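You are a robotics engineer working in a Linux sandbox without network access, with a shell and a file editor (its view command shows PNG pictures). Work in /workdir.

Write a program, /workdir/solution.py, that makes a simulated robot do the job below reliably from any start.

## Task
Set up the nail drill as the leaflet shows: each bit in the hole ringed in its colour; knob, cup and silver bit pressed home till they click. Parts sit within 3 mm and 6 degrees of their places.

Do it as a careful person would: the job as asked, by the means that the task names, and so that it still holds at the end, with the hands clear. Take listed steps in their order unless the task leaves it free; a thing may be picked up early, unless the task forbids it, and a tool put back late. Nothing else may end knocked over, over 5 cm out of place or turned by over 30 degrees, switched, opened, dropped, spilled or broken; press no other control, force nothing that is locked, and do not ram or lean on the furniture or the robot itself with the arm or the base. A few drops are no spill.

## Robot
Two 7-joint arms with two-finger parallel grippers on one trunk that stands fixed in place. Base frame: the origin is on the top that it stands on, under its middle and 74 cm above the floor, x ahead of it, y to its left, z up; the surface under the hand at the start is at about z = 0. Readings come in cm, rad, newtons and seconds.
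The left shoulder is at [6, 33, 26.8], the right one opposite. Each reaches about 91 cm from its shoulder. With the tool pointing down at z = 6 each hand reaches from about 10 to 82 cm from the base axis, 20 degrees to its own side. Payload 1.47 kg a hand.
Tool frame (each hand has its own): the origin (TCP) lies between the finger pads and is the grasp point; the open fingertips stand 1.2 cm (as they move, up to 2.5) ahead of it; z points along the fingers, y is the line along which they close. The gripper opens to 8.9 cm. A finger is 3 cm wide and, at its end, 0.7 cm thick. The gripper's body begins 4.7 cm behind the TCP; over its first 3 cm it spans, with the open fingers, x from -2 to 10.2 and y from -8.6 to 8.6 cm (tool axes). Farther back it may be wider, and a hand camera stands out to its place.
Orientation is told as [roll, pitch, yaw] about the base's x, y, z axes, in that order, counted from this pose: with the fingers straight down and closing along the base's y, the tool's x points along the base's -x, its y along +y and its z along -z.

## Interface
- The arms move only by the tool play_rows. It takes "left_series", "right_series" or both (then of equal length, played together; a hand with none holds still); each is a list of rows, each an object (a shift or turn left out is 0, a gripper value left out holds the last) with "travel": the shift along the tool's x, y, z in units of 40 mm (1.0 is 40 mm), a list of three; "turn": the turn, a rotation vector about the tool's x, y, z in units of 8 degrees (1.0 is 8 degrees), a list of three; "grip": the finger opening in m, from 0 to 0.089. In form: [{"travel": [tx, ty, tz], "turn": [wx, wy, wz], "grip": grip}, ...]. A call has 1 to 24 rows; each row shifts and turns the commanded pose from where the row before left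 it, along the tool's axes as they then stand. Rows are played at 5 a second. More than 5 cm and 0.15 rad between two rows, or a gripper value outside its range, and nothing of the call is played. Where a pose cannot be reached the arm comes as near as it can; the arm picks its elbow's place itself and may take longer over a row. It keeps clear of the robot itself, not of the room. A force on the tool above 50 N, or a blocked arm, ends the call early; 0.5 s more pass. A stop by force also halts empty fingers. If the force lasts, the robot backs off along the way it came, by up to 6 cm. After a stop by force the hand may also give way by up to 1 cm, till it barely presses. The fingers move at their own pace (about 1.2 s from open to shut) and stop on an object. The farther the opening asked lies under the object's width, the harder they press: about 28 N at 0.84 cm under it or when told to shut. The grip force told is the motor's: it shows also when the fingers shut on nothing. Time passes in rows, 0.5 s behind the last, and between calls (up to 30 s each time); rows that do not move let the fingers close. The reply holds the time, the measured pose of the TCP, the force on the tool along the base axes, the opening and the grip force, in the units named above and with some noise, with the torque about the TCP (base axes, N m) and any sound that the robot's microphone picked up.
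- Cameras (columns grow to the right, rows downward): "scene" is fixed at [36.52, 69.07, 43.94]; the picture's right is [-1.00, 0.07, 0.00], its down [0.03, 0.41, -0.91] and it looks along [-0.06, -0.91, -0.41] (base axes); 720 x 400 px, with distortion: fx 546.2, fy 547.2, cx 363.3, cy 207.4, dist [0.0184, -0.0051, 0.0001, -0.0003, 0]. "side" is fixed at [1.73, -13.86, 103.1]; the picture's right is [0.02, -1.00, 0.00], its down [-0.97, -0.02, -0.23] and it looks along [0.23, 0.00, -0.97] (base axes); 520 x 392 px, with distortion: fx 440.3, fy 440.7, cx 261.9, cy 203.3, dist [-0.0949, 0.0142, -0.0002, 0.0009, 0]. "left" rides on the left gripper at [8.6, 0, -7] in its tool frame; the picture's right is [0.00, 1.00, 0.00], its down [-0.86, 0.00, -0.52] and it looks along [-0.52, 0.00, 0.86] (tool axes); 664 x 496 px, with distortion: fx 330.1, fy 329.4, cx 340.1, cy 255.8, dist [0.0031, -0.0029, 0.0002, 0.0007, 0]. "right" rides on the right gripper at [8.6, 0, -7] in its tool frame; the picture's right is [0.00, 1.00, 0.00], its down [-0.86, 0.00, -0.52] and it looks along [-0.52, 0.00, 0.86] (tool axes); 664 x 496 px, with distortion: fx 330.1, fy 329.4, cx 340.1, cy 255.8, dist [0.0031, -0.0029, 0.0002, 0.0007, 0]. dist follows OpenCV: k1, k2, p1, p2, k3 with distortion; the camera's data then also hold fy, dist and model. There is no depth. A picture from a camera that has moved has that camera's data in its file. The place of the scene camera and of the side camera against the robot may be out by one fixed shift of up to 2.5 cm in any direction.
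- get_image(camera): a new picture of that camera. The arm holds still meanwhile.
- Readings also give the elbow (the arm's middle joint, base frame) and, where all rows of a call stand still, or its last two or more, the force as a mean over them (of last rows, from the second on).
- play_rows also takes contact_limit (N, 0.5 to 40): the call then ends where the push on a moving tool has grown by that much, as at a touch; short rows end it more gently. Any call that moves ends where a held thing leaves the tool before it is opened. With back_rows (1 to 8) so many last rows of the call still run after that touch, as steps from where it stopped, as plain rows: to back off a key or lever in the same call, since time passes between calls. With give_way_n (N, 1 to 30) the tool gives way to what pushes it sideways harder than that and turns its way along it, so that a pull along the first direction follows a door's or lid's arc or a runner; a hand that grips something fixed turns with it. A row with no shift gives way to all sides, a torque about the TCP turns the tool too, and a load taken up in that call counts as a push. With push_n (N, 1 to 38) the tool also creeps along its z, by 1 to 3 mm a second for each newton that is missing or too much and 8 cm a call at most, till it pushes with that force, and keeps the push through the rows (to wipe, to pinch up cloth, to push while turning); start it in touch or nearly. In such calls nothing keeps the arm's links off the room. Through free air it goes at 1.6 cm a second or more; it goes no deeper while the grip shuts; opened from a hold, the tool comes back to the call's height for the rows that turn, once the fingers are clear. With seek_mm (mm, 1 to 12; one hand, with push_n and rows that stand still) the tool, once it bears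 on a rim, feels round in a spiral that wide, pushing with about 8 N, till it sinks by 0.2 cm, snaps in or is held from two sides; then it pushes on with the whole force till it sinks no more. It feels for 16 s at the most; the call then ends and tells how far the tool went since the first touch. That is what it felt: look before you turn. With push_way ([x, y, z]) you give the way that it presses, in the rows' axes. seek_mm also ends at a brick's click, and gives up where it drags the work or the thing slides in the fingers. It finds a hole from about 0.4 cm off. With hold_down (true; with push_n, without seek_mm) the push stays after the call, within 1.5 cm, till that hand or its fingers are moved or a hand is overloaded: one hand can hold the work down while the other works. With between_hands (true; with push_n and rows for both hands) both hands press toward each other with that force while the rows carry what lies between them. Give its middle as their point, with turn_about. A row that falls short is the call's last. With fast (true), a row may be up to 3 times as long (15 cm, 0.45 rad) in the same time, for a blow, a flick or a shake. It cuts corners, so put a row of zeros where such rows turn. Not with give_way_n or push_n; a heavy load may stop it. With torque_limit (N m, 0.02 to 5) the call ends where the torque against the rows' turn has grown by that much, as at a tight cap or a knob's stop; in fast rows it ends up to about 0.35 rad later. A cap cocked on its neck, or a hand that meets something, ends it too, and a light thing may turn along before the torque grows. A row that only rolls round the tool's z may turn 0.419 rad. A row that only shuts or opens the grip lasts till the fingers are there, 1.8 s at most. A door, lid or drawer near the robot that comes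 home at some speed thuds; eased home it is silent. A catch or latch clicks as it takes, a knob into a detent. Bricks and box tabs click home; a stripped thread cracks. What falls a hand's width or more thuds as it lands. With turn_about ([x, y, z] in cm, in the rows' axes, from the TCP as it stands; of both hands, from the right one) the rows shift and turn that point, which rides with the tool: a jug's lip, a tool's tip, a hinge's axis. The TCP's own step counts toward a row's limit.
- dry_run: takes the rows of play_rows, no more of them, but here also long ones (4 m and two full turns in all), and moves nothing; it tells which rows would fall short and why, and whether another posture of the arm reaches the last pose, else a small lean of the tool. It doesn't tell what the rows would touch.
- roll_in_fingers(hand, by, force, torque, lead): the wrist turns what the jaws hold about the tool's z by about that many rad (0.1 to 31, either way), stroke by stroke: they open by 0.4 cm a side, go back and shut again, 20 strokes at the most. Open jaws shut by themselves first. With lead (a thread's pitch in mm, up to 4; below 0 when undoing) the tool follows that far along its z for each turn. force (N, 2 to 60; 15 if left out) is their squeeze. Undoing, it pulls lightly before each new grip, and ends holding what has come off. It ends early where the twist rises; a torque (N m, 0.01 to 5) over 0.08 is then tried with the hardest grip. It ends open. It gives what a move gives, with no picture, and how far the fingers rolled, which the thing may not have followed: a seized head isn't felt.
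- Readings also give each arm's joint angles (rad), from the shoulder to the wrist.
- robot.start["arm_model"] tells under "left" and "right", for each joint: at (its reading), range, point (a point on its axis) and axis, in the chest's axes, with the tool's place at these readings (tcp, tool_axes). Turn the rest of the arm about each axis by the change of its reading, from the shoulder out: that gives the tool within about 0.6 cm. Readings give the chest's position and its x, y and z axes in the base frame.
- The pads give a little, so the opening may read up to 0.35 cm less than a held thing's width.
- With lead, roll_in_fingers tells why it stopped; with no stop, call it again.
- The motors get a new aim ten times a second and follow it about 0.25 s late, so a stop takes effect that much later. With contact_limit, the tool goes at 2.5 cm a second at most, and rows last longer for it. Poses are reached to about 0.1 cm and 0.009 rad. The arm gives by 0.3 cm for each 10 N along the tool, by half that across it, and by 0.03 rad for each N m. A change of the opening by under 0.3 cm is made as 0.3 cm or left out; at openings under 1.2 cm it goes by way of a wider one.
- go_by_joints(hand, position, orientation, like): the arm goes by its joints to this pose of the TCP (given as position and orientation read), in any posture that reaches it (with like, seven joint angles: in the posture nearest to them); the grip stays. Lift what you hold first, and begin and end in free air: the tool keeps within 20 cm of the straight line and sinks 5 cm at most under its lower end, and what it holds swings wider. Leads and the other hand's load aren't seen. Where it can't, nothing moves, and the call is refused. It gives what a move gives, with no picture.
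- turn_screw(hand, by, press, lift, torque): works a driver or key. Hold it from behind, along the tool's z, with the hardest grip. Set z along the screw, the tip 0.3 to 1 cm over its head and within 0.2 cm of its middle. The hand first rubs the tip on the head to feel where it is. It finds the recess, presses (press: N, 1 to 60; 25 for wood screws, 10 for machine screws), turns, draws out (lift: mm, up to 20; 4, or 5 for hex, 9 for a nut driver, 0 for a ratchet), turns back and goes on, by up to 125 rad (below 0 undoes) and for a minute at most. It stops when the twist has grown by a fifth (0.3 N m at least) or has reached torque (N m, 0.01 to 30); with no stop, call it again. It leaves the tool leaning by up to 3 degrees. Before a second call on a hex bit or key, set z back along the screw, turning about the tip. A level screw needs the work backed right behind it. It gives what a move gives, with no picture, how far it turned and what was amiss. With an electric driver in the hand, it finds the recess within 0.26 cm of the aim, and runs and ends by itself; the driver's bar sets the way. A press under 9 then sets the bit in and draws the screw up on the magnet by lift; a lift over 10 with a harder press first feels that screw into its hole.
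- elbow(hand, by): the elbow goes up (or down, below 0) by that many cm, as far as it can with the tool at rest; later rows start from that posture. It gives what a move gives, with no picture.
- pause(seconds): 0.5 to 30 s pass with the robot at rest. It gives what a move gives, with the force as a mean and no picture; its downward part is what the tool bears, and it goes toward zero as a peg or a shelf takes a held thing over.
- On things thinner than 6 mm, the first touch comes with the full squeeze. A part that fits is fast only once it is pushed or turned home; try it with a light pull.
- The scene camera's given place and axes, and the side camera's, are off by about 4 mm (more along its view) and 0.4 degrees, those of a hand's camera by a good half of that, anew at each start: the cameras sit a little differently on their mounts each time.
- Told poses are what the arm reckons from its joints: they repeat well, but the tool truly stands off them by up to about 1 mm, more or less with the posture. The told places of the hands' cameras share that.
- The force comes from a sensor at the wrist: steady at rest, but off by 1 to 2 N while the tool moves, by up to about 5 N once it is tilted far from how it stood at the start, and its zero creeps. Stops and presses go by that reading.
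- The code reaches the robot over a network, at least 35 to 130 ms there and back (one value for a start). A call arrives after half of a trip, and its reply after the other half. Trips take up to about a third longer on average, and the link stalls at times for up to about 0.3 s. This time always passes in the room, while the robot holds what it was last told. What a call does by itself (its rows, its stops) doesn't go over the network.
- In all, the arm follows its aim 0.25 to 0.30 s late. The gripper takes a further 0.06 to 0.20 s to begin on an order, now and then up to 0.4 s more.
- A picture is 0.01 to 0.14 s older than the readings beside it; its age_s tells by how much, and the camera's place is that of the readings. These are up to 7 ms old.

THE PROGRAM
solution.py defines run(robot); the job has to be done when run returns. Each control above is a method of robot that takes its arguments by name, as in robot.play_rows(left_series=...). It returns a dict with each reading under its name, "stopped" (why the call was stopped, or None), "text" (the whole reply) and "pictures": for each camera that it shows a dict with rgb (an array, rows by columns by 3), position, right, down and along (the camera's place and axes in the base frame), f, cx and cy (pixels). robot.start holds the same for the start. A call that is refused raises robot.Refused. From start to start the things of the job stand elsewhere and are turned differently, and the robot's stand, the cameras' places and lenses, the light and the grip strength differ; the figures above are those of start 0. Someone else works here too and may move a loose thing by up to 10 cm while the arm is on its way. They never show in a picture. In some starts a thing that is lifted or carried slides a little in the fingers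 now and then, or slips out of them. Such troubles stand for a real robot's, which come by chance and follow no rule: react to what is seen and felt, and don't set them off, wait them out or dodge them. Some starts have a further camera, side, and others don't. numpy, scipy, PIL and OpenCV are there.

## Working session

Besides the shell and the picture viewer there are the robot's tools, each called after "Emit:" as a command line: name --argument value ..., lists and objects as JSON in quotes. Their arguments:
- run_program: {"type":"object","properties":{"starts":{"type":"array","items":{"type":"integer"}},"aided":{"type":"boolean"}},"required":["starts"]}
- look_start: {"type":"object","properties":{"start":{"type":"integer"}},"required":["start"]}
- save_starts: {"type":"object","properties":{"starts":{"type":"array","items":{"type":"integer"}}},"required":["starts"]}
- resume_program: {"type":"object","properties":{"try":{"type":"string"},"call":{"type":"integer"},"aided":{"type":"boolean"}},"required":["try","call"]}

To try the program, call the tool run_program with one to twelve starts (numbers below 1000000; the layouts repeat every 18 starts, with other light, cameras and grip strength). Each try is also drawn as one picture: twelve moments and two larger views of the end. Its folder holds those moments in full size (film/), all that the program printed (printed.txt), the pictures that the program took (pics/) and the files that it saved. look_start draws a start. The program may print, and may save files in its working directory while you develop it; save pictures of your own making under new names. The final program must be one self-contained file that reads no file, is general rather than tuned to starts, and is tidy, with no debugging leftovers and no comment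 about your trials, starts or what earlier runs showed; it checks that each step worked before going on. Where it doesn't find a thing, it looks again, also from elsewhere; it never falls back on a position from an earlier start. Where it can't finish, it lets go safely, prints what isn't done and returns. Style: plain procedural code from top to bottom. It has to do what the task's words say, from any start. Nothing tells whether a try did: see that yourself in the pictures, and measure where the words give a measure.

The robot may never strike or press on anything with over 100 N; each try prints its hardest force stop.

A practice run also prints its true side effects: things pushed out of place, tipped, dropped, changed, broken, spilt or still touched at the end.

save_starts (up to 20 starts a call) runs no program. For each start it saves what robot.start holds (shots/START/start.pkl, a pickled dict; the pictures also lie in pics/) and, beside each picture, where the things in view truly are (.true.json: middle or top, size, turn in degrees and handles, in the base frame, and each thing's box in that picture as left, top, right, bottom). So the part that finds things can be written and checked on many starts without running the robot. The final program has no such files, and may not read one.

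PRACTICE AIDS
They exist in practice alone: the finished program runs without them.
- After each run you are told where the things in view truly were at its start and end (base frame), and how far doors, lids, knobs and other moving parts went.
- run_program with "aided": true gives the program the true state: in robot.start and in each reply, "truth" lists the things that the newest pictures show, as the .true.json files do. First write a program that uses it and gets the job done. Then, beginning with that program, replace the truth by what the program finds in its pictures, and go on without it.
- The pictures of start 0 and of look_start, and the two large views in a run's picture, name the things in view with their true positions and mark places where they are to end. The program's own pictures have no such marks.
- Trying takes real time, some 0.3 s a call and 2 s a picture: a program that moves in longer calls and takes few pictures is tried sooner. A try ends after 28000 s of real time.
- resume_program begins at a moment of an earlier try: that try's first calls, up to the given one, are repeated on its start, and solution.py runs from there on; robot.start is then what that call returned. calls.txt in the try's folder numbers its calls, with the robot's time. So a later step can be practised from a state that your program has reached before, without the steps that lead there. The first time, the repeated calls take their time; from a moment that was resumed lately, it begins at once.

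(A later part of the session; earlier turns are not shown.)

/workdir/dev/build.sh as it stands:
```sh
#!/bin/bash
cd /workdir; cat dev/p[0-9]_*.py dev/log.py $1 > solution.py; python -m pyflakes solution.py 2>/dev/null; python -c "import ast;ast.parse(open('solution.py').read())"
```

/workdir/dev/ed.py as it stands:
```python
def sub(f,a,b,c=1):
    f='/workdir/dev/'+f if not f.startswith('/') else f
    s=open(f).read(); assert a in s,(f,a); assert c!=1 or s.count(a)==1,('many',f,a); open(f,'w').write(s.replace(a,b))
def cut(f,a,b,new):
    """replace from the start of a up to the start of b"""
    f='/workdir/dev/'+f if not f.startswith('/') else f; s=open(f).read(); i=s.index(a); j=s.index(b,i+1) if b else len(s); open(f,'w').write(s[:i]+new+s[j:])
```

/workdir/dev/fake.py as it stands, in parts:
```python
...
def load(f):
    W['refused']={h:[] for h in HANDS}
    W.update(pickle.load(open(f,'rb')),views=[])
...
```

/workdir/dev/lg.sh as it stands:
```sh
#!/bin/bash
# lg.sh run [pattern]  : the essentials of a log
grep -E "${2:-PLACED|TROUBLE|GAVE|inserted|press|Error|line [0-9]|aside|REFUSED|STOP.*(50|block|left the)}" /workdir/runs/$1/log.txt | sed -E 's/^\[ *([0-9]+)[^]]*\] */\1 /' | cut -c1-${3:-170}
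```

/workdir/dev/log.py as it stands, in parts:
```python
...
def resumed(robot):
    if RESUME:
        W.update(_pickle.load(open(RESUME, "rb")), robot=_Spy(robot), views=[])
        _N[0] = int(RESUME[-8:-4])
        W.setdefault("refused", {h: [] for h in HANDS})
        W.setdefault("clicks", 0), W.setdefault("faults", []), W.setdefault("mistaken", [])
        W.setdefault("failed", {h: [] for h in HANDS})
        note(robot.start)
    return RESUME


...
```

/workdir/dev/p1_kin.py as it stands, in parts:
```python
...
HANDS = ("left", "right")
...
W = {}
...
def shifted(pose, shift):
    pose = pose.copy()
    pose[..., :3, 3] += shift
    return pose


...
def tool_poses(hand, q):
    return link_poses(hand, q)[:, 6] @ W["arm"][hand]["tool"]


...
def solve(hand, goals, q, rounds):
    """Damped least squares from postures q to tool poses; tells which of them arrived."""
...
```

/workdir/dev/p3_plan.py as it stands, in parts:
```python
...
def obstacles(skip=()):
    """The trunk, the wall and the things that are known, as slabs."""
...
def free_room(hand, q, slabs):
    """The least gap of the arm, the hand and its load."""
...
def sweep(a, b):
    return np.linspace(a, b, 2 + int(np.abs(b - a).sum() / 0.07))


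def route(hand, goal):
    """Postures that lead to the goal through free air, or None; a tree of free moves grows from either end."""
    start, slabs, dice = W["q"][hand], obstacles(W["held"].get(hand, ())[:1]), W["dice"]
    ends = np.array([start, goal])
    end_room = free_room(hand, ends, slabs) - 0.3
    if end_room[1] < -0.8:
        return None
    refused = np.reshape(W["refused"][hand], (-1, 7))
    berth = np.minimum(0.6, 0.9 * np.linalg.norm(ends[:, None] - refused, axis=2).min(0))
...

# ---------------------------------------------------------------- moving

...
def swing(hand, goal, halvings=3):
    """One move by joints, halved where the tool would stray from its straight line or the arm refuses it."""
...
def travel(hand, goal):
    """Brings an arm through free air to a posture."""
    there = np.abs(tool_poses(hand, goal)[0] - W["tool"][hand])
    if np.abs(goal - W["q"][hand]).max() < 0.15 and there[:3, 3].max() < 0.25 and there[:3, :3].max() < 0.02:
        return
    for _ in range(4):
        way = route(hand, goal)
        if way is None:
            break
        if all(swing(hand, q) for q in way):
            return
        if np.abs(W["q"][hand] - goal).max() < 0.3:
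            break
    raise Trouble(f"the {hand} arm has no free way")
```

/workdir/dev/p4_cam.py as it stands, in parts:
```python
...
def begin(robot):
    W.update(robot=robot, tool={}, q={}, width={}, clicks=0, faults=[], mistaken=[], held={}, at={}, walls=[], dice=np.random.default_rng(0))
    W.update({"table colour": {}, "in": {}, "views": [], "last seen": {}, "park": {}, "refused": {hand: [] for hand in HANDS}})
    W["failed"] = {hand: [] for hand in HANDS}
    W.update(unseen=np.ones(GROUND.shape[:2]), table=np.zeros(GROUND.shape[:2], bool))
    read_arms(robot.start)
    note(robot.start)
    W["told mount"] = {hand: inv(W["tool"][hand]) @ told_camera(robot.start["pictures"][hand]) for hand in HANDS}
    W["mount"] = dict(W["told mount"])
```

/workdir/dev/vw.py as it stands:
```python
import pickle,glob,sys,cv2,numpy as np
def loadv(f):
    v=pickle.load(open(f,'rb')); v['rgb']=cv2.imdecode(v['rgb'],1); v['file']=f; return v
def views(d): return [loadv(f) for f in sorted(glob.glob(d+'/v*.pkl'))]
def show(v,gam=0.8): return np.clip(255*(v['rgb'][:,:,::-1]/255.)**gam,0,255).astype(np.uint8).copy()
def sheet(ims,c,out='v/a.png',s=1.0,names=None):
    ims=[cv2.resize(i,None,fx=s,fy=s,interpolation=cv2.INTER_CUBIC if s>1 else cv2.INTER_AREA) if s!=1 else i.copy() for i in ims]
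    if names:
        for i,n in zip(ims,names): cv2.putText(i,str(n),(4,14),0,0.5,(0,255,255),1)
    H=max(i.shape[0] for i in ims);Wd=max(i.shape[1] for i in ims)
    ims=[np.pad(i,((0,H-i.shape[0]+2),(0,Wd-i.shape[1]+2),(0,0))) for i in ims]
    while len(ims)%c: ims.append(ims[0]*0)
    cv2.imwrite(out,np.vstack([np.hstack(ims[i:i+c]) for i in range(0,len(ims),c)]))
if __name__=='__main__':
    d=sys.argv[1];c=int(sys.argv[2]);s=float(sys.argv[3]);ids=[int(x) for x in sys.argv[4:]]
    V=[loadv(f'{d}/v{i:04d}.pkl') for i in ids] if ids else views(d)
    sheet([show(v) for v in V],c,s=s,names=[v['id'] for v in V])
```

```bash
cd /workdir && cat > /tmp/e.py <<'EOF'
exec(open('/workdir/dev/ed.py').read())
cut('p3_plan.py','def route(hand, goal):','# ---------------------------------------------------------------- moving','''def route_aims(hand, ends, slabs):
    """Postures for a search to head for: the ends, lifts from them, earlier ones, and ever wider random ones."""
    dice, count = W["dice"], 300
    lifts = np.array([[7 * Z, -7 * tool[:3, 2], 16 * Z] for tool in tool_poses(hand, ends)]).transpose(1, 0, 2).reshape(-1, 3)
    yield from ends
    yield from solve(hand, shifted(tool_poses(hand, np.tile(ends, (3, 1))), lifts), np.tile(ends, (3, 1)), 8)[0]
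    yield from [W["park"].get(hand, ends[0])] * 2
    yield from np.repeat(W["been"][hand][:-7:-1], 2, 0)
    for reach in (0.5, 0.7, 0.9, 1.2):
        aims = ends[0] + np.clip(dice.uniform(-0.4, 1.4, (count, 1)), 0, 1) * (ends[1] - ends[0])
        aims += dice.normal(-0.2 * np.eye(7)[1], reach, (count, 7)) * (dice.random((count, 7)) < 0.6)
        aims = np.clip(aims, *(W["arm"][hand]["range"] + [[0.15], [-0.15]]))
        yield from np.repeat(aims[(free_room(hand, aims, slabs) > 3) & (aims[:, 3] > 0.6)][:50], 2, 0)


def route(hand, goal, margin=2.5):
    """Postures that lead to the goal through free air, or None; a tree of free moves grows from either end."""
    ends, slabs = np.array([W["q"][hand], goal]), obstacles(W["held"].get(hand, ())[:1])
    end_room = free_room(hand, ends, slabs) - 0.3
    if end_room[1] < -0.8:
        return None
    refused = np.reshape(W["refused"][hand], (-1, 7))
    berth = np.minimum(0.6, 0.9 * np.linalg.norm(ends[:, None] - refused, axis=2).min(0))

    def advance(a, b):
        steps = sweep(a, b)
        for first in range(0, len(steps), 30):
            q = steps[first:first + 30]
            need = np.minimum(margin, (end_room + 4 * np.linalg.norm(q[:, None] - ends, axis=2)).min(1))
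            shunned = (np.linalg.norm(q[:, None] - refused, axis=2) < berth).any(1)
            tight = np.flatnonzero((free_room(hand, q, slabs) < need) | shunned)
            if len(tight):
                return steps[int(0.7 * max(0, first + tight[0] - 1))], False
        return b, True

    def grow(tree, aim):
        way = min(tree, key=lambda way: np.linalg.norm((way[-1] - aim) * (1, 1, 0.8, 1, 0.5, 0.6, 0.3)))
        q, arrived = advance(way[-1], aim)
        if arrived or np.abs(q - way[-1]).max() > 0.04:
            tree.append(way + [q])
        return arrived

    trees = [[ends[0]]], [[goal]]
    for count, aim in enumerate(route_aims(hand, ends, slabs)):
        one, other = trees[count % 2], trees[1 - count % 2]
        grow(one, aim)
        if grow(other, one[-1][-1]):
            way, short = trees[0][-1] + trees[1][-1][-2::-1], [0]
            while short[-1] < len(way) - 1:
                skips = (i for i in range(len(way) - 1, short[-1] + 1, -1) if advance(way[short[-1]], way[i])[1])
                short.append(next(skips, short[-1] + 1))
            return [way[i] for i in short[1:]]
    return route(hand, goal, 1.5) if margin > 1.5 else None


''')
sub('p3_plan.py','''        if all(swing(hand, q) for q in way):
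''','''        W["been"][hand] += [W["q"][hand]] + way[:-1]
        if all(swing(hand, q) for q in way):
''')
sub('p4_cam.py','''    W.update({"table colour": {}, "in": {}, "views": [], "last seen": {}, "park": {}, "refused": {hand: [] for hand in HANDS}})
    W["failed"] = {hand: [] for hand in HANDS}
''','''    W.update({"table colour": {}, "in": {}, "views": [], "last seen": {}, "park": {}})
    W.update({postures: {hand: [] for hand in HANDS} for postures in ("been", "refused", "failed")})
''')
sub('log.py','''W.setdefault("failed", {h: [] for h in HANDS})''','''W.setdefault("failed", {h: [] for h in HANDS}), W.setdefault("been", {h: [] for h in HANDS})''')
EOF
python /tmp/e.py; cat > dev/t51.py <<'EOF'
exec(open('/workdir/dev/env.py').read())
_route=route
def route(h,g,m=2.5):
    M[0]=m; return _route(h,g,m)
M=[0]
for f in sys.argv[1:]:
  for w,hand,goal in pickle.load(open(f,'rb')):
    W.update(w); W['been']={h:[] for h in HANDS}
    t=time.time(); way=route(hand,goal); sl=obstacles(W["held"].get(hand, ())[:1])
    print(hand,'ends',free_room(hand,np.array([W['q'][hand],goal]),sl).round(1),None if way is None else len(way),M[0],'%.1fs'%(time.time()-t),'held' if W['held'].get(hand) else '', W['q'][hand].round(1),goal.round(1))
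EOF
OMP_NUM_THREADS=1 python dev/t51.py /tmp/f1.pkl /tmp/f2.pkl
```

```text
left ends [3.9 5.2] 4 2.5 1.0s  [-0.8 -0.8  0.3  2.1  0.3  1.8 -2. ] [ 0.4  0.6 -0.4  1.2  0.6  1.7  0.9]
left ends [3.9 3.9] 4 2.5 1.1s  [-0.8 -0.8  0.3  2.1  0.3  1.8 -2. ] [ 0.5  0.3 -0.5  1.7  0.8  1.4 -0. ]
right ends [9.6 3.8] 3 2.5 0.4s  [-0.7 -0.8 -0.   2.3 -0.   1.7 -2.3] [ 1.6  0.1 -0.2  2.6 -1.6  1.2  2.7]
left ends [3.2 3.9] 2 2.5 0.6s  [ 0.8  0.1  0.8  3.  -1.8  1.5  2.3] [-0.8 -0.8  0.3  2.1  0.3  1.8 -2. ]
left ends [3.2 3.9] 3 2.5 0.6s  [ 0.8  0.1  0.8  3.  -1.8  1.5  2.3] [-0.8 -0.8  0.3  2.1  0.3  1.8 -2. ]
left ends [3.2 3.9] 4 2.5 0.5s  [ 0.8  0.1  0.8  3.  -1.8  1.5  2.3] [-0.8 -0.8  0.3  2.1  0.3  1.8 -2. ]
left ends [4.9 8.9] 4 2.5 3.0s  [ 2.6  0.4 -0.   2.7  2.3 -1.2 -0.7] [-0.8 -0.8  0.   2.3  0.   1.7  2.3]
left ends [2.5 9. ] 2 2.5 0.7s held [ 1.2  0.5  0.6  2.  -0.4  0.8 -1.6] [-0.8 -0.8  0.   2.3  0.   1.7  2.3]
left ends [4.6 1.1] None 1.5 5.8s  [ 1.9  0.  -2.7  1.1  0.   2.1 -0.8] [-0.8 -0.8 -0.   2.3 -0.   1.7 -0.8]
left ends [9.3 3.4] None 1.5 8.2s  [-0.8 -0.8 -0.   2.3 -0.   1.7 -0.8] [ 2.8  1.6 -1.3  1.6  0.1  1.5  1.9]
right ends [9.2 3.9] 4 2.5 3.1s  [-0.8 -0.8 -0.   2.3 -0.   1.7 -0.8] [ 2.6  0.6  0.2  2.8  2.1 -1.3  0.3]
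left ends [3.5 9.6] 3 2.5 1.2s  [ 1.8 -0.3  0.6  2.9 -0.8  1.4 -2.2] [-0.7 -0.8 -0.   2.3 -0.   1.7 -2.3]
right ends [8.5 3.1] None 1.5 6.6s  [-0.8 -0.8  0.   2.3  0.   1.7  2.3] [ 2.8  0.6 -0.5  2.7  2.4 -1.  -1.6]
right ends [3.1 9. ] None 1.5 7.2s  [ 1.5  1.1 -0.5  1.3 -0.4  2.2  2.5] [-0.8 -0.8  0.   2.3  0.   1.7  2.3]
right ends [2.1 5.4] None 1.5 6.5s  [-0.7 -0.8 -0.   2.3 -0.   1.7 -2.3] [-2.1  1.   1.1  2.3  0.1  1.5 -1.6]
right ends [9.7 3.7] 3 2.5 1.6s  [-0.7 -0.8 -0.   2.3 -0.   1.7 -2.3] [ 2.5  0.4  0.1  2.8  2.2 -1.2  0.7]
right ends [1.8 4.4] None 1.5 6.4s  [-0.8 -0.8  0.   2.3  0.   1.7  2.3] [-2.   1.   1.   2.3  0.1  1.5 -1.6]
```

```bash
cd /workdir && dev/build.sh && df -h /workdir | tail -1 && du -sh runs && free -m
```

```text
/dev/vda        252G  4.4G   77G   6% /
2.9G	runs
               total        used        free      shared  buff/cache   available
Mem:            3984         377        3302          13         536        3607
Swap:              0           0           0
```

Emit:
run_program --starts '[32,33,34,37,41,48]' --aided true

```text
start 32: the program ran to its end; ended at 1119 s after 696 calls; force stops 0; side effects: none; picture: runs/023_start32/film.png
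truly, at the start (base frame, cm): bit block middle [11.1, 55.6, 1.7], turned 151.0 degrees; green bullet bit middle [33.5, 54.8, 3.0], turned 84.0 degrees; yellow barrel bit middle [34.5, 64.4, 2.8], turned 84.0 degrees; pink cone bit middle [32.9, 48.5, 2.8], turned 84.0 degrees; blue ball bit middle [51.9, 61.1, 0.4], turned 20.0 degrees; white flame bit middle [33.2, 51.7, 2.8], turned 84.0 degrees; red drum bit middle [42.3, 58.6, 0.6], turned 166.0 degrees; wire brush middle [32.5, 45.4, 3.7], turned 84.0 degrees; orange sanding sleeve middle [46.2, 30.1, 1.0], turned -77.0 degrees; orange sanding sleeve middle [23.7, -15.9, 1.0], turned -76.0 degrees; purple sanding sleeve middle [33.1, -8.3, 1.0], turned 163.0 degrees; purple sanding sleeve middle [18.8, 34.2, 1.0], turned -96.0 degrees; clear hood middle [18.3, 69.4, 2.8], turned -172.0 degrees; drill handpiece middle [42.2, 0.8, 1.8], turned 33.0 degrees; speed knob middle [31.2, -1.3, 0.9], turned -27.0 degrees; charging cup middle [12.0, 13.2, 1.8], turned -8.0 degrees
truly, at the end (base frame, cm): bit block middle [32.5, 28.8, 6.1], turned -90.0 degrees; green bullet bit middle [34.0, 34.6, 7.3], turned 111.0 degrees; yellow barrel bit middle [34.0, 31.8, 7.1], turned 23.0 degrees; pink cone bit middle [34.0, 28.8, 7.1], turned -23.0 degrees; blue ball bit middle [31.0, 34.6, 6.8], turned -63.0 degrees; white flame bit middle [31.1, 31.7, 7.1], turned 112.0 degrees; red drum bit middle [31.1, 28.9, 6.8], turned -94.0 degrees; wire brush middle [26.5, 35.0, 6.3], turned 112.0 degrees; orange sanding sleeve middle [34.0, 25.9, 7.4], turned -125.0 degrees; orange sanding sleeve middle [34.0, 23.1, 7.4], turned 45.0 degrees; purple sanding sleeve middle [31.0, 26.0, 7.4], turned 107.0 degrees; purple sanding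 sleeve middle [31.0, 23.1, 7.4], turned 65.0 degrees; clear hood middle [32.5, 28.9, 7.8], turned 90.0 degrees; drill handpiece middle [32.9, 16.5, 10.6], turned 79.0 degrees; speed knob middle [26.7, 16.5, 5.9], turned -78.0 degrees; charging cup middle [32.9, 16.5, 6.4], turned -100.0 degrees
the left arm was stopped on its way: stopped (left hand): the held thing left the tool; the commanded pose is now the measured one
there is no way to take the white bit
there is no way to take the white bit
there is no way to take the white bit
the cup has to be taken anew
the silver bit is not where it was
the silver bit is not where it was
there is no way to take the silver bit
there is no way to take the silver bit
there is no way to take the silver bit
The nail drill is set up.

start 33: the program ran to its end; ended at 797 s after 534 calls; force stops 0; side effects: none; picture: runs/023_start33/film.png
truly, at the start (base frame, cm): bit block middle [18.4, 0.1, 1.7], turned -87.0 degrees; green bullet bit middle [38.9, 26.2, 3.0], turned 102.0 degrees; yellow barrel bit middle [36.9, 35.6, 2.8], turned 102.0 degrees; pink cone bit middle [40.3, 20.0, 2.8], turned 102.0 degrees; blue ball bit middle [54.0, 22.8, 0.4], turned 7.0 degrees; white flame bit middle [39.6, 23.1, 2.8], turned 102.0 degrees; red drum bit middle [45.1, 3.9, 0.6], turned 0.0 degrees; wire brush middle [40.9, 16.9, 3.7], turned 102.0 degrees; orange sanding sleeve middle [41.6, -0.7, 1.0], turned 154.0 degrees; orange sanding sleeve middle [20.3, -23.8, 1.0], turned 72.0 degrees; purple sanding sleeve middle [28.4, -36.9, 1.0], turned 118.0 degrees; purple sanding sleeve middle [28.0, -21.9, 1.0], turned -162.0 degrees; clear hood middle [20.3, 22.5, 2.8], turned -39.0 degrees; drill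 handpiece middle [38.7, -30.2, 1.8], turned -2.0 degrees; speed knob middle [43.3, -15.9, 0.9], turned 63.0 degrees; charging cup middle [46.1, -23.0, 1.8], turned -88.0 degrees
truly, at the end (base frame, cm): bit block middle [32.5, -1.3, 6.1], turned -90.0 degrees; pink cone bit middle [34.1, -1.4, 7.1], turned 133.0 degrees; red drum bit middle [31.0, -1.2, 6.8], turned 96.0 degrees; wire brush middle [26.6, 4.9, 6.3], turned 68.0 degrees; orange sanding sleeve middle [34.0, -7.1, 7.4], turned 87.0 degrees; orange sanding sleeve middle [34.0, -4.3, 7.4], turned 100.0 degrees; purple sanding sleeve middle [31.0, -4.2, 7.4], turned 165.0 degrees; purple sanding sleeve middle [31.0, -7.1, 7.4], turned -133.0 degrees; clear hood middle [32.6, -1.2, 7.8], turned -90.0 degrees; drill handpiece middle [32.8, -13.6, 10.6], turned -146.0 degrees; speed knob middle [26.7, -13.6, 5.9], turned 164.0 degrees; charging cup middle [32.9, -13.6, 6.4], turned -89.0 degrees; silver carbide bit middle [32.8, -13.6, 17.0], turned -67.0 degrees
The nail drill is set up.

start 34: the program ran to its end; ended at 1026 s after 637 calls; force stops 0; side effects: none; picture: runs/023_start34/film.png
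truly, at the start (base frame, cm): bit block middle [35.1, 50.7, 1.7], turned -16.0 degrees; green bullet bit middle [28.0, 28.9, 3.0], turned 85.0 degrees; yellow barrel bit middle [28.9, 38.5, 2.8], turned 85.0 degrees; pink cone bit middle [27.5, 22.5, 2.8], turned 85.0 degrees; blue ball bit middle [35.0, 14.6, 0.4], turned 49.0 degrees; white flame bit middle [27.8, 25.7, 2.8], turned 85.0 degrees; red drum bit middle [18.2, 44.0, 0.6], turned 171.0 degrees; wire brush middle [27.2, 19.5, 3.7], turned 85.0 degrees; orange sanding sleeve middle [13.2, 0.6, 1.0], turned 172.0 degrees; orange sanding sleeve middle [28.0, -31.7, 1.0], turned -27.0 degrees; purple sanding sleeve middle [16.2, -33.8, 1.0], turned -123.0 degrees; purple sanding sleeve middle [9.4, -24.6, 1.0], turned -53.0 degrees; clear hood middle [43.5, 25.5, 2.8], turned -81.0 degrees; drill handpiece middle [35.2, -22.0, 1.8], turned -13.0 degrees; speed knob middle [-3.3, -19.3, 0.9], turned 116.0 degrees; charging cup middle [27.6, -25.8, 1.8], turned -19.0 degrees
truly, at the end (base frame, cm): bit block middle [27.4, 3.8, 6.1], turned -90.0 degrees; green bullet bit middle [28.9, 9.6, 7.3], turned 67.0 degrees; yellow barrel bit middle [28.8, 6.7, 7.1], turned 133.0 degrees; pink cone bit middle [28.9, 3.8, 7.1], turned 45.0 degrees; blue ball bit middle [26.0, 9.6, 6.8], turned 141.0 degrees; red drum bit middle [25.9, 3.7, 6.8], turned 103.0 degrees; wire brush middle [21.5, 10.0, 6.3], turned 90.0 degrees; orange sanding sleeve middle [28.9, -2.1, 7.4], turned -39.0 degrees; orange sanding sleeve middle [28.9, 0.8, 7.4], turned 4.0 degrees; purple sanding sleeve middle [25.9, 0.8, 7.4], turned 123.0 degrees; purple sanding sleeve middle [25.9, -2.1, 7.4], turned 69.0 degrees; clear hood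 middle [27.5, 3.7, 7.8], turned -90.0 degrees; drill handpiece middle [27.8, -8.5, 10.6], turned -146.0 degrees; speed knob middle [21.7, -8.5, 5.9], turned 89.0 degrees; charging cup middle [27.9, -8.5, 6.4], turned -44.0 degrees; silver carbide bit middle [27.8, -8.5, 17.0], turned -47.0 degrees
the left arm has no free way
the right arm has no free way
the right arm has no free way
the right arm has no free way
the right arm has no free way
the right arm has no free way
The nail drill is set up.

start 37: the program ran to its end; ended at 868 s after 565 calls; force stops 0; side effects: none; picture: runs/023_start37/film.png
truly, at the start (base frame, cm): bit block middle [4.5, -18.0, 1.7], turned 136.0 degrees; green bullet bit middle [34.9, 3.1, 3.0], turned 91.0 degrees; yellow barrel bit middle [34.7, 12.7, 2.8], turned 91.0 degrees; pink cone bit middle [35.0, -3.3, 2.8], turned 91.0 degrees; blue ball bit middle [29.6, -2.9, 0.4], turned 23.0 degrees; white flame bit middle [34.9, -0.1, 2.8], turned 91.0 degrees; red drum bit middle [24.8, 7.4, 0.6], turned 15.0 degrees; wire brush middle [35.0, -6.4, 3.7], turned 91.0 degrees; orange sanding sleeve middle [36.4, -52.9, 1.0], turned 13.0 degrees; orange sanding sleeve middle [28.8, -44.5, 1.0], turned 81.0 degrees; purple sanding sleeve middle [33.1, -51.4, 1.0], turned 111.0 degrees; purple sanding sleeve middle [28.5, -60.3, 1.0], turned -76.0 degrees; clear hood middle [46.8, 6.2, 2.8], turned 91.0 degrees; drill handpiece middle [40.5, -46.9, 1.8], turned -1.0 degrees; speed knob middle [18.5, -48.6, 0.9], turned 57.0 degrees; charging cup middle [47.5, -41.0, 1.8], turned 150.0 degrees
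truly, at the end (base frame, cm): bit block middle [32.6, -21.2, 6.1], turned -90.0 degrees; green bullet bit middle [34.1, -15.4, 7.3], turned -157.0 degrees; yellow barrel bit middle [34.1, -18.4, 7.1], turned -68.0 degrees; pink cone bit middle [34.1, -21.3, 7.1], turned -45.0 degrees; blue ball bit middle [31.1, -15.4, 6.8], turned 9.0 degrees; white flame bit middle [31.1, -18.4, 7.1], turned 68.0 degrees; red drum bit middle [31.0, -21.3, 6.8], turned 38.0 degrees; wire brush middle [26.5, -15.0, 6.3], turned 90.0 degrees; orange sanding sleeve middle [34.1, -27.0, 7.4], turned 108.0 degrees; orange sanding sleeve middle [34.1, -24.2, 7.4], turned -103.0 degrees; purple sanding sleeve middle [31.1, -24.1, 7.4], turned -11.0 degrees; purple sanding sleeve middle [31.1, -27.0, 7.4], turned -147.0 degrees; clear hood middle [32.6, -21.2, 7.8], turned 90.0 degrees; drill handpiece middle [32.9, -33.4, 10.6], turned -147.0 degrees; speed knob middle [26.7, -33.5, 5.9], turned -140.0 degrees; charging cup middle [32.9, -33.5, 6.4], turned -115.0 degrees
the fingers did not close on the orange sleeve 2
The nail drill is set up.

start 41: the program ran to its end; ended at 452 s after 246 calls; force stops 0; side effects: none; picture: runs/023_start41/film.png
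truly, at the start (base frame, cm): bit block middle [7.2, 19.2, 1.7], turned -53.0 degrees; green bullet bit middle [35.2, 32.2, 3.0], turned 97.0 degrees; yellow barrel bit middle [34.1, 41.7, 2.8], turned 97.0 degrees; pink cone bit middle [36.0, 25.9, 2.8], turned 97.0 degrees; blue ball bit middle [34.5, 47.9, 0.4], turned -55.0 degrees; white flame bit middle [35.6, 29.0, 2.8], turned 97.0 degrees; red drum bit middle [45.5, 4.7, 0.6], turned -8.0 degrees; wire brush middle [36.3, 22.8, 3.7], turned 97.0 degrees; orange sanding sleeve middle [17.3, -37.2, 1.0], turned 114.0 degrees; orange sanding sleeve middle [25.0, -20.3, 1.0], turned 117.0 degrees; purple sanding sleeve middle [4.2, -24.2, 1.0], turned 170.0 degrees; purple sanding sleeve middle [28.7, -19.5, 1.0], turned 25.0 degrees; clear hood middle [51.6, 27.1, 2.8], turned -9.0 degrees; drill handpiece middle [36.9, -21.2, 1.8], turned 30.0 degrees; speed knob middle [26.4, -32.1, 0.9], turned -163.0 degrees; charging cup middle [16.5, 3.1, 1.8], turned 29.0 degrees
truly, at the end (base frame, cm): bit block middle [32.5, 3.5, 6.1], turned -90.0 degrees; green bullet bit middle [35.2, 32.2, 3.0], turned 97.0 degrees; yellow barrel bit middle [34.1, 41.7, 2.8], turned 97.0 degrees; red drum bit middle [31.0, 3.6, 6.8], turned 93.0 degrees; wire brush middle [36.3, 22.8, 3.7], turned 97.0 degrees; orange sanding sleeve middle [17.3, -37.2, 1.0], turned 114.0 degrees; orange sanding sleeve middle [25.0, -20.3, 1.0], turned 117.0 degrees; purple sanding sleeve middle [4.2, -24.2, 1.0], turned 170.0 degrees; purple sanding sleeve middle [28.7, -19.5, 1.0], turned 25.0 degrees; clear hood middle [51.6, 27.1, 2.8], turned -9.0 degrees; drill handpiece middle [36.9, -21.2, 1.8], turned 30.0 degrees; speed knob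 middle [26.4, -32.1, 0.9], turned -163.0 degrees; charging cup middle [16.5, 3.1, 1.8], turned 29.0 degrees; bit strip middle [35.0, 33.9, 1.0], turned -83.0 degrees
there is no way to take the blue bit
there is no way to take the blue bit
there is no way to take the blue bit
there is no way to take the blue bit
there is no way to take the blue bit
the blue bit is not where it was
there is no way to take the blue bit
there is no way to take the blue bit
there is no way to take the blue bit
there is no way to take the blue bit
Not done: the blue bit could not be set in; the blue bit is not set in; the green bit is not set in; the yellow bit is not set in; the pink bit is not set in; the white bit is not set in; the orange sleeve 1 is not set in; the purple sleeve 1 is not set in; the orange sleeve 2 is not set in; the purple sleeve 2 is not set in; the hood is not set in; the knob is not set in; the brush is not set in; the cup is not set in; the handpiece is not set in; the silver bit is not set in

start 48: the program ran to its end; ended at 993 s after 647 calls; force stops 0; side effects: none; picture: runs/023_start48/film.png
truly, at the start (base frame, cm): bit block middle [30.8, 24.3, 1.7], turned 64.0 degrees; green bullet bit middle [26.5, 5.2, 3.0], turned -177.0 degrees; yellow barrel bit middle [16.9, 4.7, 2.8], turned -177.0 degrees; pink cone bit middle [32.9, 5.6, 2.8], turned -177.0 degrees; blue ball bit middle [20.5, -5.7, 0.4], turned 43.0 degrees; white flame bit middle [29.7, 5.4, 2.8], turned -177.0 degrees; red drum bit middle [14.3, -5.2, 0.6], turned 53.0 degrees; wire brush middle [36.0, 5.7, 3.7], turned -177.0 degrees; orange sanding sleeve middle [69.3, 10.1, 1.0], turned 86.0 degrees; orange sanding sleeve middle [67.2, -23.8, 1.0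], turned 92.0 degrees; purple sanding sleeve middle [58.4, 19.3, 1.0], turned -110.0 degrees; purple sanding sleeve middle [49.1, -10.6, 1.0], turned 94.0 degrees; clear hood middle [40.9, -23.4, 2.8], turned -12.0 degrees; drill handpiece middle [85.0, 7.9, 1.8], turned 88.0 degrees; speed knob middle [47.6, 14.2, 0.9], turned 119.0 degrees; charging cup middle [77.7, 15.4, 1.8], turned 176.0 degrees
truly, at the end (base frame, cm): bit block middle [51.2, 2.5, 6.1], turned 0.0 degrees; green bullet bit middle [45.3, 3.9, 7.3], turned -112.0 degrees; yellow barrel bit middle [48.4, 3.9, 7.1], turned 135.0 degrees; pink cone bit middle [51.3, 4.1, 7.1], turned -136.0 degrees; blue ball bit middle [45.3, 1.1, 6.8], turned -165.0 degrees; white flame bit middle [48.3, 1.0, 7.1], turned 157.0 degrees; red drum bit middle [51.2, 0.9, 6.8], turned 178.0 degrees; wire brush middle [45.0, -3.5, 6.3], turned 157.0 degrees; orange sanding sleeve middle [57.1, 4.0, 7.4], turned 177.0 degrees; orange sanding sleeve middle [54.1, 4.0, 7.4], turned -6.0 degrees; purple sanding sleeve middle [57.0, 0.9, 7.4], turned -126.0 degrees; purple sanding sleeve middle [54.1, 1.0, 7.4], turned -121.0 degrees; clear hood middle [51.2, 2.4, 7.8], turned 0.0 degrees; drill handpiece middle [63.6, 2.9, 10.6], turned 101.0 degrees; speed knob middle [63.5, -3.3, 5.9], turned 53.0 degrees; charging cup middle [63.5, 2.9, 6.4], turned -144.0 degrees
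the fingers did not close on the orange sleeve 1
stopped with the hood: stopped in row 6 (left hand): the held thing left the tool; the commanded pose is now the measured one
the cup has to be taken anew
the handpiece has to be taken anew
The nail drill is set up.
```

```bash
cd /workdir && dev/lg.sh 023_start32 "TROUBLE|plan |recheck|found|hunt|PLACED|END" 200 | awk '$1>180' | head -90
```

```text
181 plan white bit left 2.3 2.4 [-0.   0.   5.1] z[ 0.  0. -1.] yaw180.0
184 recheck white bit 0.6 [33.24 51.73  0.74] z[-0.   -0.04  1.  ] yaw-96.0 -> [33.24 51.69  0.73] z[-0.   -0.03  1.  ] yaw-96.0
206 PLACED white bit 0.72 [ 0.01  0.01 -0.01] z[0. 0. 1.] yaw23.2
206 plan green bit left 1.0 2.6 [-0.    0.    5.21] z[ 0.  0. -1.] yaw180.0
211 recheck green bit 0.68 [33.66 54.87  0.7 ] z[-0.   -0.03  1.  ] yaw-96.0 -> [33.5  55.06  0.71] z[ 0.03 -0.09  1.  ] yaw-96.0
233 PLACED green bit 0.77 [-0.04 -0.02 -0.05] z[-0.01 -0.01  1.  ] yaw66.8
233 plan yellow bit left 1.1 2.6 [-0.    0.    5.36] z[ 0.  0. -1.] yaw180.0
238 recheck yellow bit 0.71 [34.65 64.44  0.68] z[-0.01 -0.04  1.  ] yaw-96.0 -> [34.57 64.41  0.67] z[ 0.01 -0.04  1.  ] yaw-96.0
260 PLACED yellow bit 0.69 [-0.03  0.01 -0.01] z[-0.  0.  1.] yaw45.1
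260 plan pink bit left 2.2 2.5 [-0.49  0.    4.89] z[ 0.26  0.   -0.97] yaw180.0
266 recheck pink bit 0.58 [32.98 48.36  0.69] z[-0.01 -0.03  1.  ] yaw-95.9 -> [32.91 48.29  0.68] z[ 0.03 -0.01  1.  ] yaw-95.9
289 PLACED pink bit 0.75 [ 0.03  0.02 -0.01] z[-0.  0.  1.] yaw-112.5
289 plan orange sleeve 1 left 1.0 2.9 [-0.    0.    3.46] z[ 0.  0. -1.] yaw180.0
295 recheck orange sleeve 1 0.79 [46.03 29.8   0.  ] z[0. 0. 1.] yaw70.2 -> [46.15 30.03  0.01] z[0. 0. 1.] yaw70.6
316 PLACED orange sleeve 1 0.78 [ 0.04  0.04 -0.04] z[ 0. -0.  1.] yaw-157.3
316 plan purple sleeve 1 right 1.3 2.9 [-0.    0.    3.46] z[ 0.  0. -1.] yaw180.0
321 recheck purple sleeve 1 0.99 [32.93 -8.47  0.  ] z[0. 0. 1.] yaw-79.6 -> [33.06 -8.3   0.  ] z[0. 0. 1.] yaw-82.5
341 PLACED purple sleeve 1 0.83 [-0.02 -0.03 -0.03] z[0. 0. 1.] yaw-0.2
341 plan orange sleeve 2 right 1.0 2.9 [-0.    0.    3.46] z[ 0.  0. -1.] yaw180.0
348 recheck orange sleeve 2 0.64 [ 23.63 -16.13   0.  ] z[0. 0. 1.] yaw172.8 -> [ 23.61 -15.82   0.  ] z[0. 0. 1.] yaw169.0
353 REFUSED go_by_joints it found no way there; nothing moved [ 1.61  0.13 -0.5   1.84  0.78  0.41  2.57]
353 REFUSED go_by_joints it found no way there; nothing moved [ 2.   -0.2  -0.87  2.13  1.34 -0.13  2.48]
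354 REFUSED go_by_joints it found no way there; nothing moved [ 0.6  -0.7  -0.4   2.29  0.94  0.53  0.67]
355 REFUSED go_by_joints it found no way there; nothing moved [ 0.6  -0.7  -0.4   2.29  0.94  0.53  0.67]
355 REFUSED go_by_joints it found no way there; nothing moved [ 0.95 -0.67 -0.49  2.29  1.2   0.24  1.04]
355 REFUSED go_by_joints it found no way there; nothing moved [ 1.33 -0.01 -0.33  1.87  0.83  0.44  2.17]
355 REFUSED go_by_joints it found no way there; nothing moved [ 1.41 -0.25 -0.45  2.04  1.15  0.17  1.98]
374 PLACED orange sleeve 2 0.79 [-0.03 -0.01 -0.02] z[0. 0. 1.] yaw-179.7
374 plan purple sleeve 2 right 4.5 2.9 [-0.52  0.    3.4 ] z[ 0.26  0.   -0.97] yaw180.0
379 recheck purple sleeve 2 0.61 [18.89 33.92 -0.  ] z[0. 0. 1.] yaw-21.3 -> [18.72 34.27 -0.  ] z[0. 0. 1.] yaw-24.4
404 PLACED purple sleeve 2 0.84 [-0.01 -0.02 -0.04] z[-0.  0.  1.] yaw22.4
404 plan hood left 1.9 7.3 [-0.    0.    5.36] z[ 0.  0. -1.] yaw180.0
412 recheck hood 0.86 [18.57 69.37  0.  ] z[0. 0. 1.] yaw7.6 -> [18.28 69.4   0.12] z[0. 0. 1.] yaw8.0
433 PLACED hood 0.65 [-0.06 -0.01 -0.  ] z[0.   0.01 1.  ] yaw179.9
433 plan knob right 0.2 4.4 [-0.  0.  3.] z[ 0.  0. -1.] yaw180.0
438 recheck knob 0.68 [31.13 -1.61  0.  ] z[0. 0. 1.] yaw-107.2 -> [31.08 -1.36  0.01] z[0. 0. 1.] yaw-112.3
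464 PLACED knob 0.78 [-0.02  0.08  0.15] z[-0. -0.  1.] yaw-45.2
478 REFUSED go_by_joints it found no way there; nothing moved [-0.85 -1.87 -0.4   1.67  0.01  1.69  2.22]
481 REFUSED go_by_joints it found no way there; nothing moved [-0.85 -1.87 -0.4   1.67  0.01  1.69  2.22]
489 PLACED knob 0.75 [0.   0.1  0.06] z[-0.   -0.01  1.  ] yaw-45.2
489 plan brush left 2.5 2.8 [0.44 0.   5.75] z[-0.26  0.   -0.97] yaw180.0
495 recheck brush 0.68 [32.62 45.24  0.69] z[-0.01 -0.    1.  ] yaw-96.0 -> [32.61 45.23  0.67] z[-0.01  0.01  1.  ] yaw-96.0
518 PLACED brush 0.69 [0.01 0.04 0.01] z[-0. -0.  1.] yaw89.6
518 plan cup left 1.9 5.2 [-1.02  0.    4.38] z[ 0.56  0.   -0.83] yaw180.0
528 recheck cup 0.93 [14.11 12.62  1.8 ] z[-0.99  0.13  0.  ] yaw-97.7 -> [14.06 12.86  1.81] z[-0.99  0.13  0.  ] yaw-97.6
535 REFUSED go_by_joints it found no way there; nothing moved [-0.42 -0.94  0.5   2.82  0.7   0.79  2.04]
535 REFUSED go_by_joints it found no way there; nothing moved [ 0.01 -0.71  0.57  2.84  0.96  0.4   1.78]
555 TROUBLE the cup has to be taken anew
555 plan cup left 3.7 5.2 [-1.27  0.    4.04] z[ 0.85  0.   -0.53] yaw180.0
560 recheck cup 0.89 [24.23 -3.97  1.8 ] z[-1. -0. -0.] yaw-58.3 -> [19.7  -4.34  1.83] z[ 1.   -0.01 -0.  ] yaw121.0
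560 plan cup right 0.6 5.2 [-1.27  0.    4.04] z[ 0.85  0.   -0.53] yaw0.0
566 recheck cup 0.48 [19.7  -4.34  1.83] z[ 1.   -0.01 -0.  ] yaw89.6 -> [19.83 -4.25  1.83] z[ 1.  0. -0.] yaw90.3
592 PLACED cup 0.79 [-0.05  0.    0.07] z[0. 0. 1.] yaw157.2
592 plan handpiece right 0.7 4.0 [-1.93  0.    6.85] z[ 0.85  0.   -0.53] yaw0.0
599 recheck handpiece 0.4 [38.76  5.69  1.8 ] z[ 0.54 -0.84  0.  ] yaw32.8 -> [38.71  6.03  1.79] z[ 0.6 -0.8  0. ] yaw36.9
622 PLACED handpiece 0.68 [0.02 0.03 0.09] z[0.01 0.   1.  ] yaw0.0
622 plan silver bit left 2.1 2.3 [-2.3  0.   3.7] z[0.98 0.   0.21] yaw180.0
629 recheck silver bit 0.33 [-2.96 67.11  0.14] z[0.98 0.17 0.1 ] yaw100.0 -> None
629 TROUBLE the silver bit is not where it was
629 hunt ['silver bit'] [ 0.  68.   0.5]
631 hunt ['silver bit'] [ 0.  84.   0.5]
633 found silver bit 0.55 [42.18 48.41  0.14] z[-0.67  0.74  0.1 ] yaw-137.9
633 plan silver bit left 2.1 2.3 [-2.3  0.   3.7] z[0.98 0.   0.21] yaw180.0
635 recheck silver bit 0.33 [42.18 48.41  0.14] z[-0.67  0.74  0.1 ] yaw-137.9 -> None
635 TROUBLE the silver bit is not where it was
635 hunt ['silver bit'] [44.  50.   0.5]
637 found silver bit 0.42 [60.85 49.12  0.13] z[-0.99 -0.07  0.1 ] yaw-86.0
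637 plan silver bit left inf 2.3 [-2.35  0.    2.85] z[0.78 0.   0.63] yaw0.0
637 TROUBLE there is no way to take the silver bit
637 hunt ['silver bit'] [60.  56.   0.5]
639 found silver bit 0.51 [58.29 49.09  0.13] z[-0.99 -0.04  0.1 ] yaw-87.6
639 plan silver bit left inf 2.3 [-2.35  0.    2.85] z[0.78 0.   0.63] yaw0.0
639 TROUBLE there is no way to take the silver bit
639 plan silver bit left inf 2.3 [-2.35  0.    2.85] z[0.78 0.   0.63] yaw0.0
639 TROUBLE there is no way to take the silver bit
639 hunt ['silver bit'] [56.  54.   0.5]
641 hunt ['silver bit'] [68.  58.   0.5]
643 hunt ['silver bit'] [42.  48.   0.5]
645 hunt ['silver bit'] [40.  72.   0.5]
647 hunt ['silver bit'] [36.  38.   0.5]
653 plan silver bit left 0.2 2.3 [-0.    0.    5.24] z[ 0.  0. -1.] yaw180.0
655 recheck silver bit 0.48 [34.04 57.99  0.74] z[-0.   -0.06  1.  ] yaw-96.0 -> [33.9  58.04  0.74] z[ 0.03 -0.04  1.  ] yaw-96.0
681 PLACED silver bit 0.7 [ 0.01 -0.03 -0.01] z[ 0. -0.  1.] yaw90.0
685 END [] 0
```

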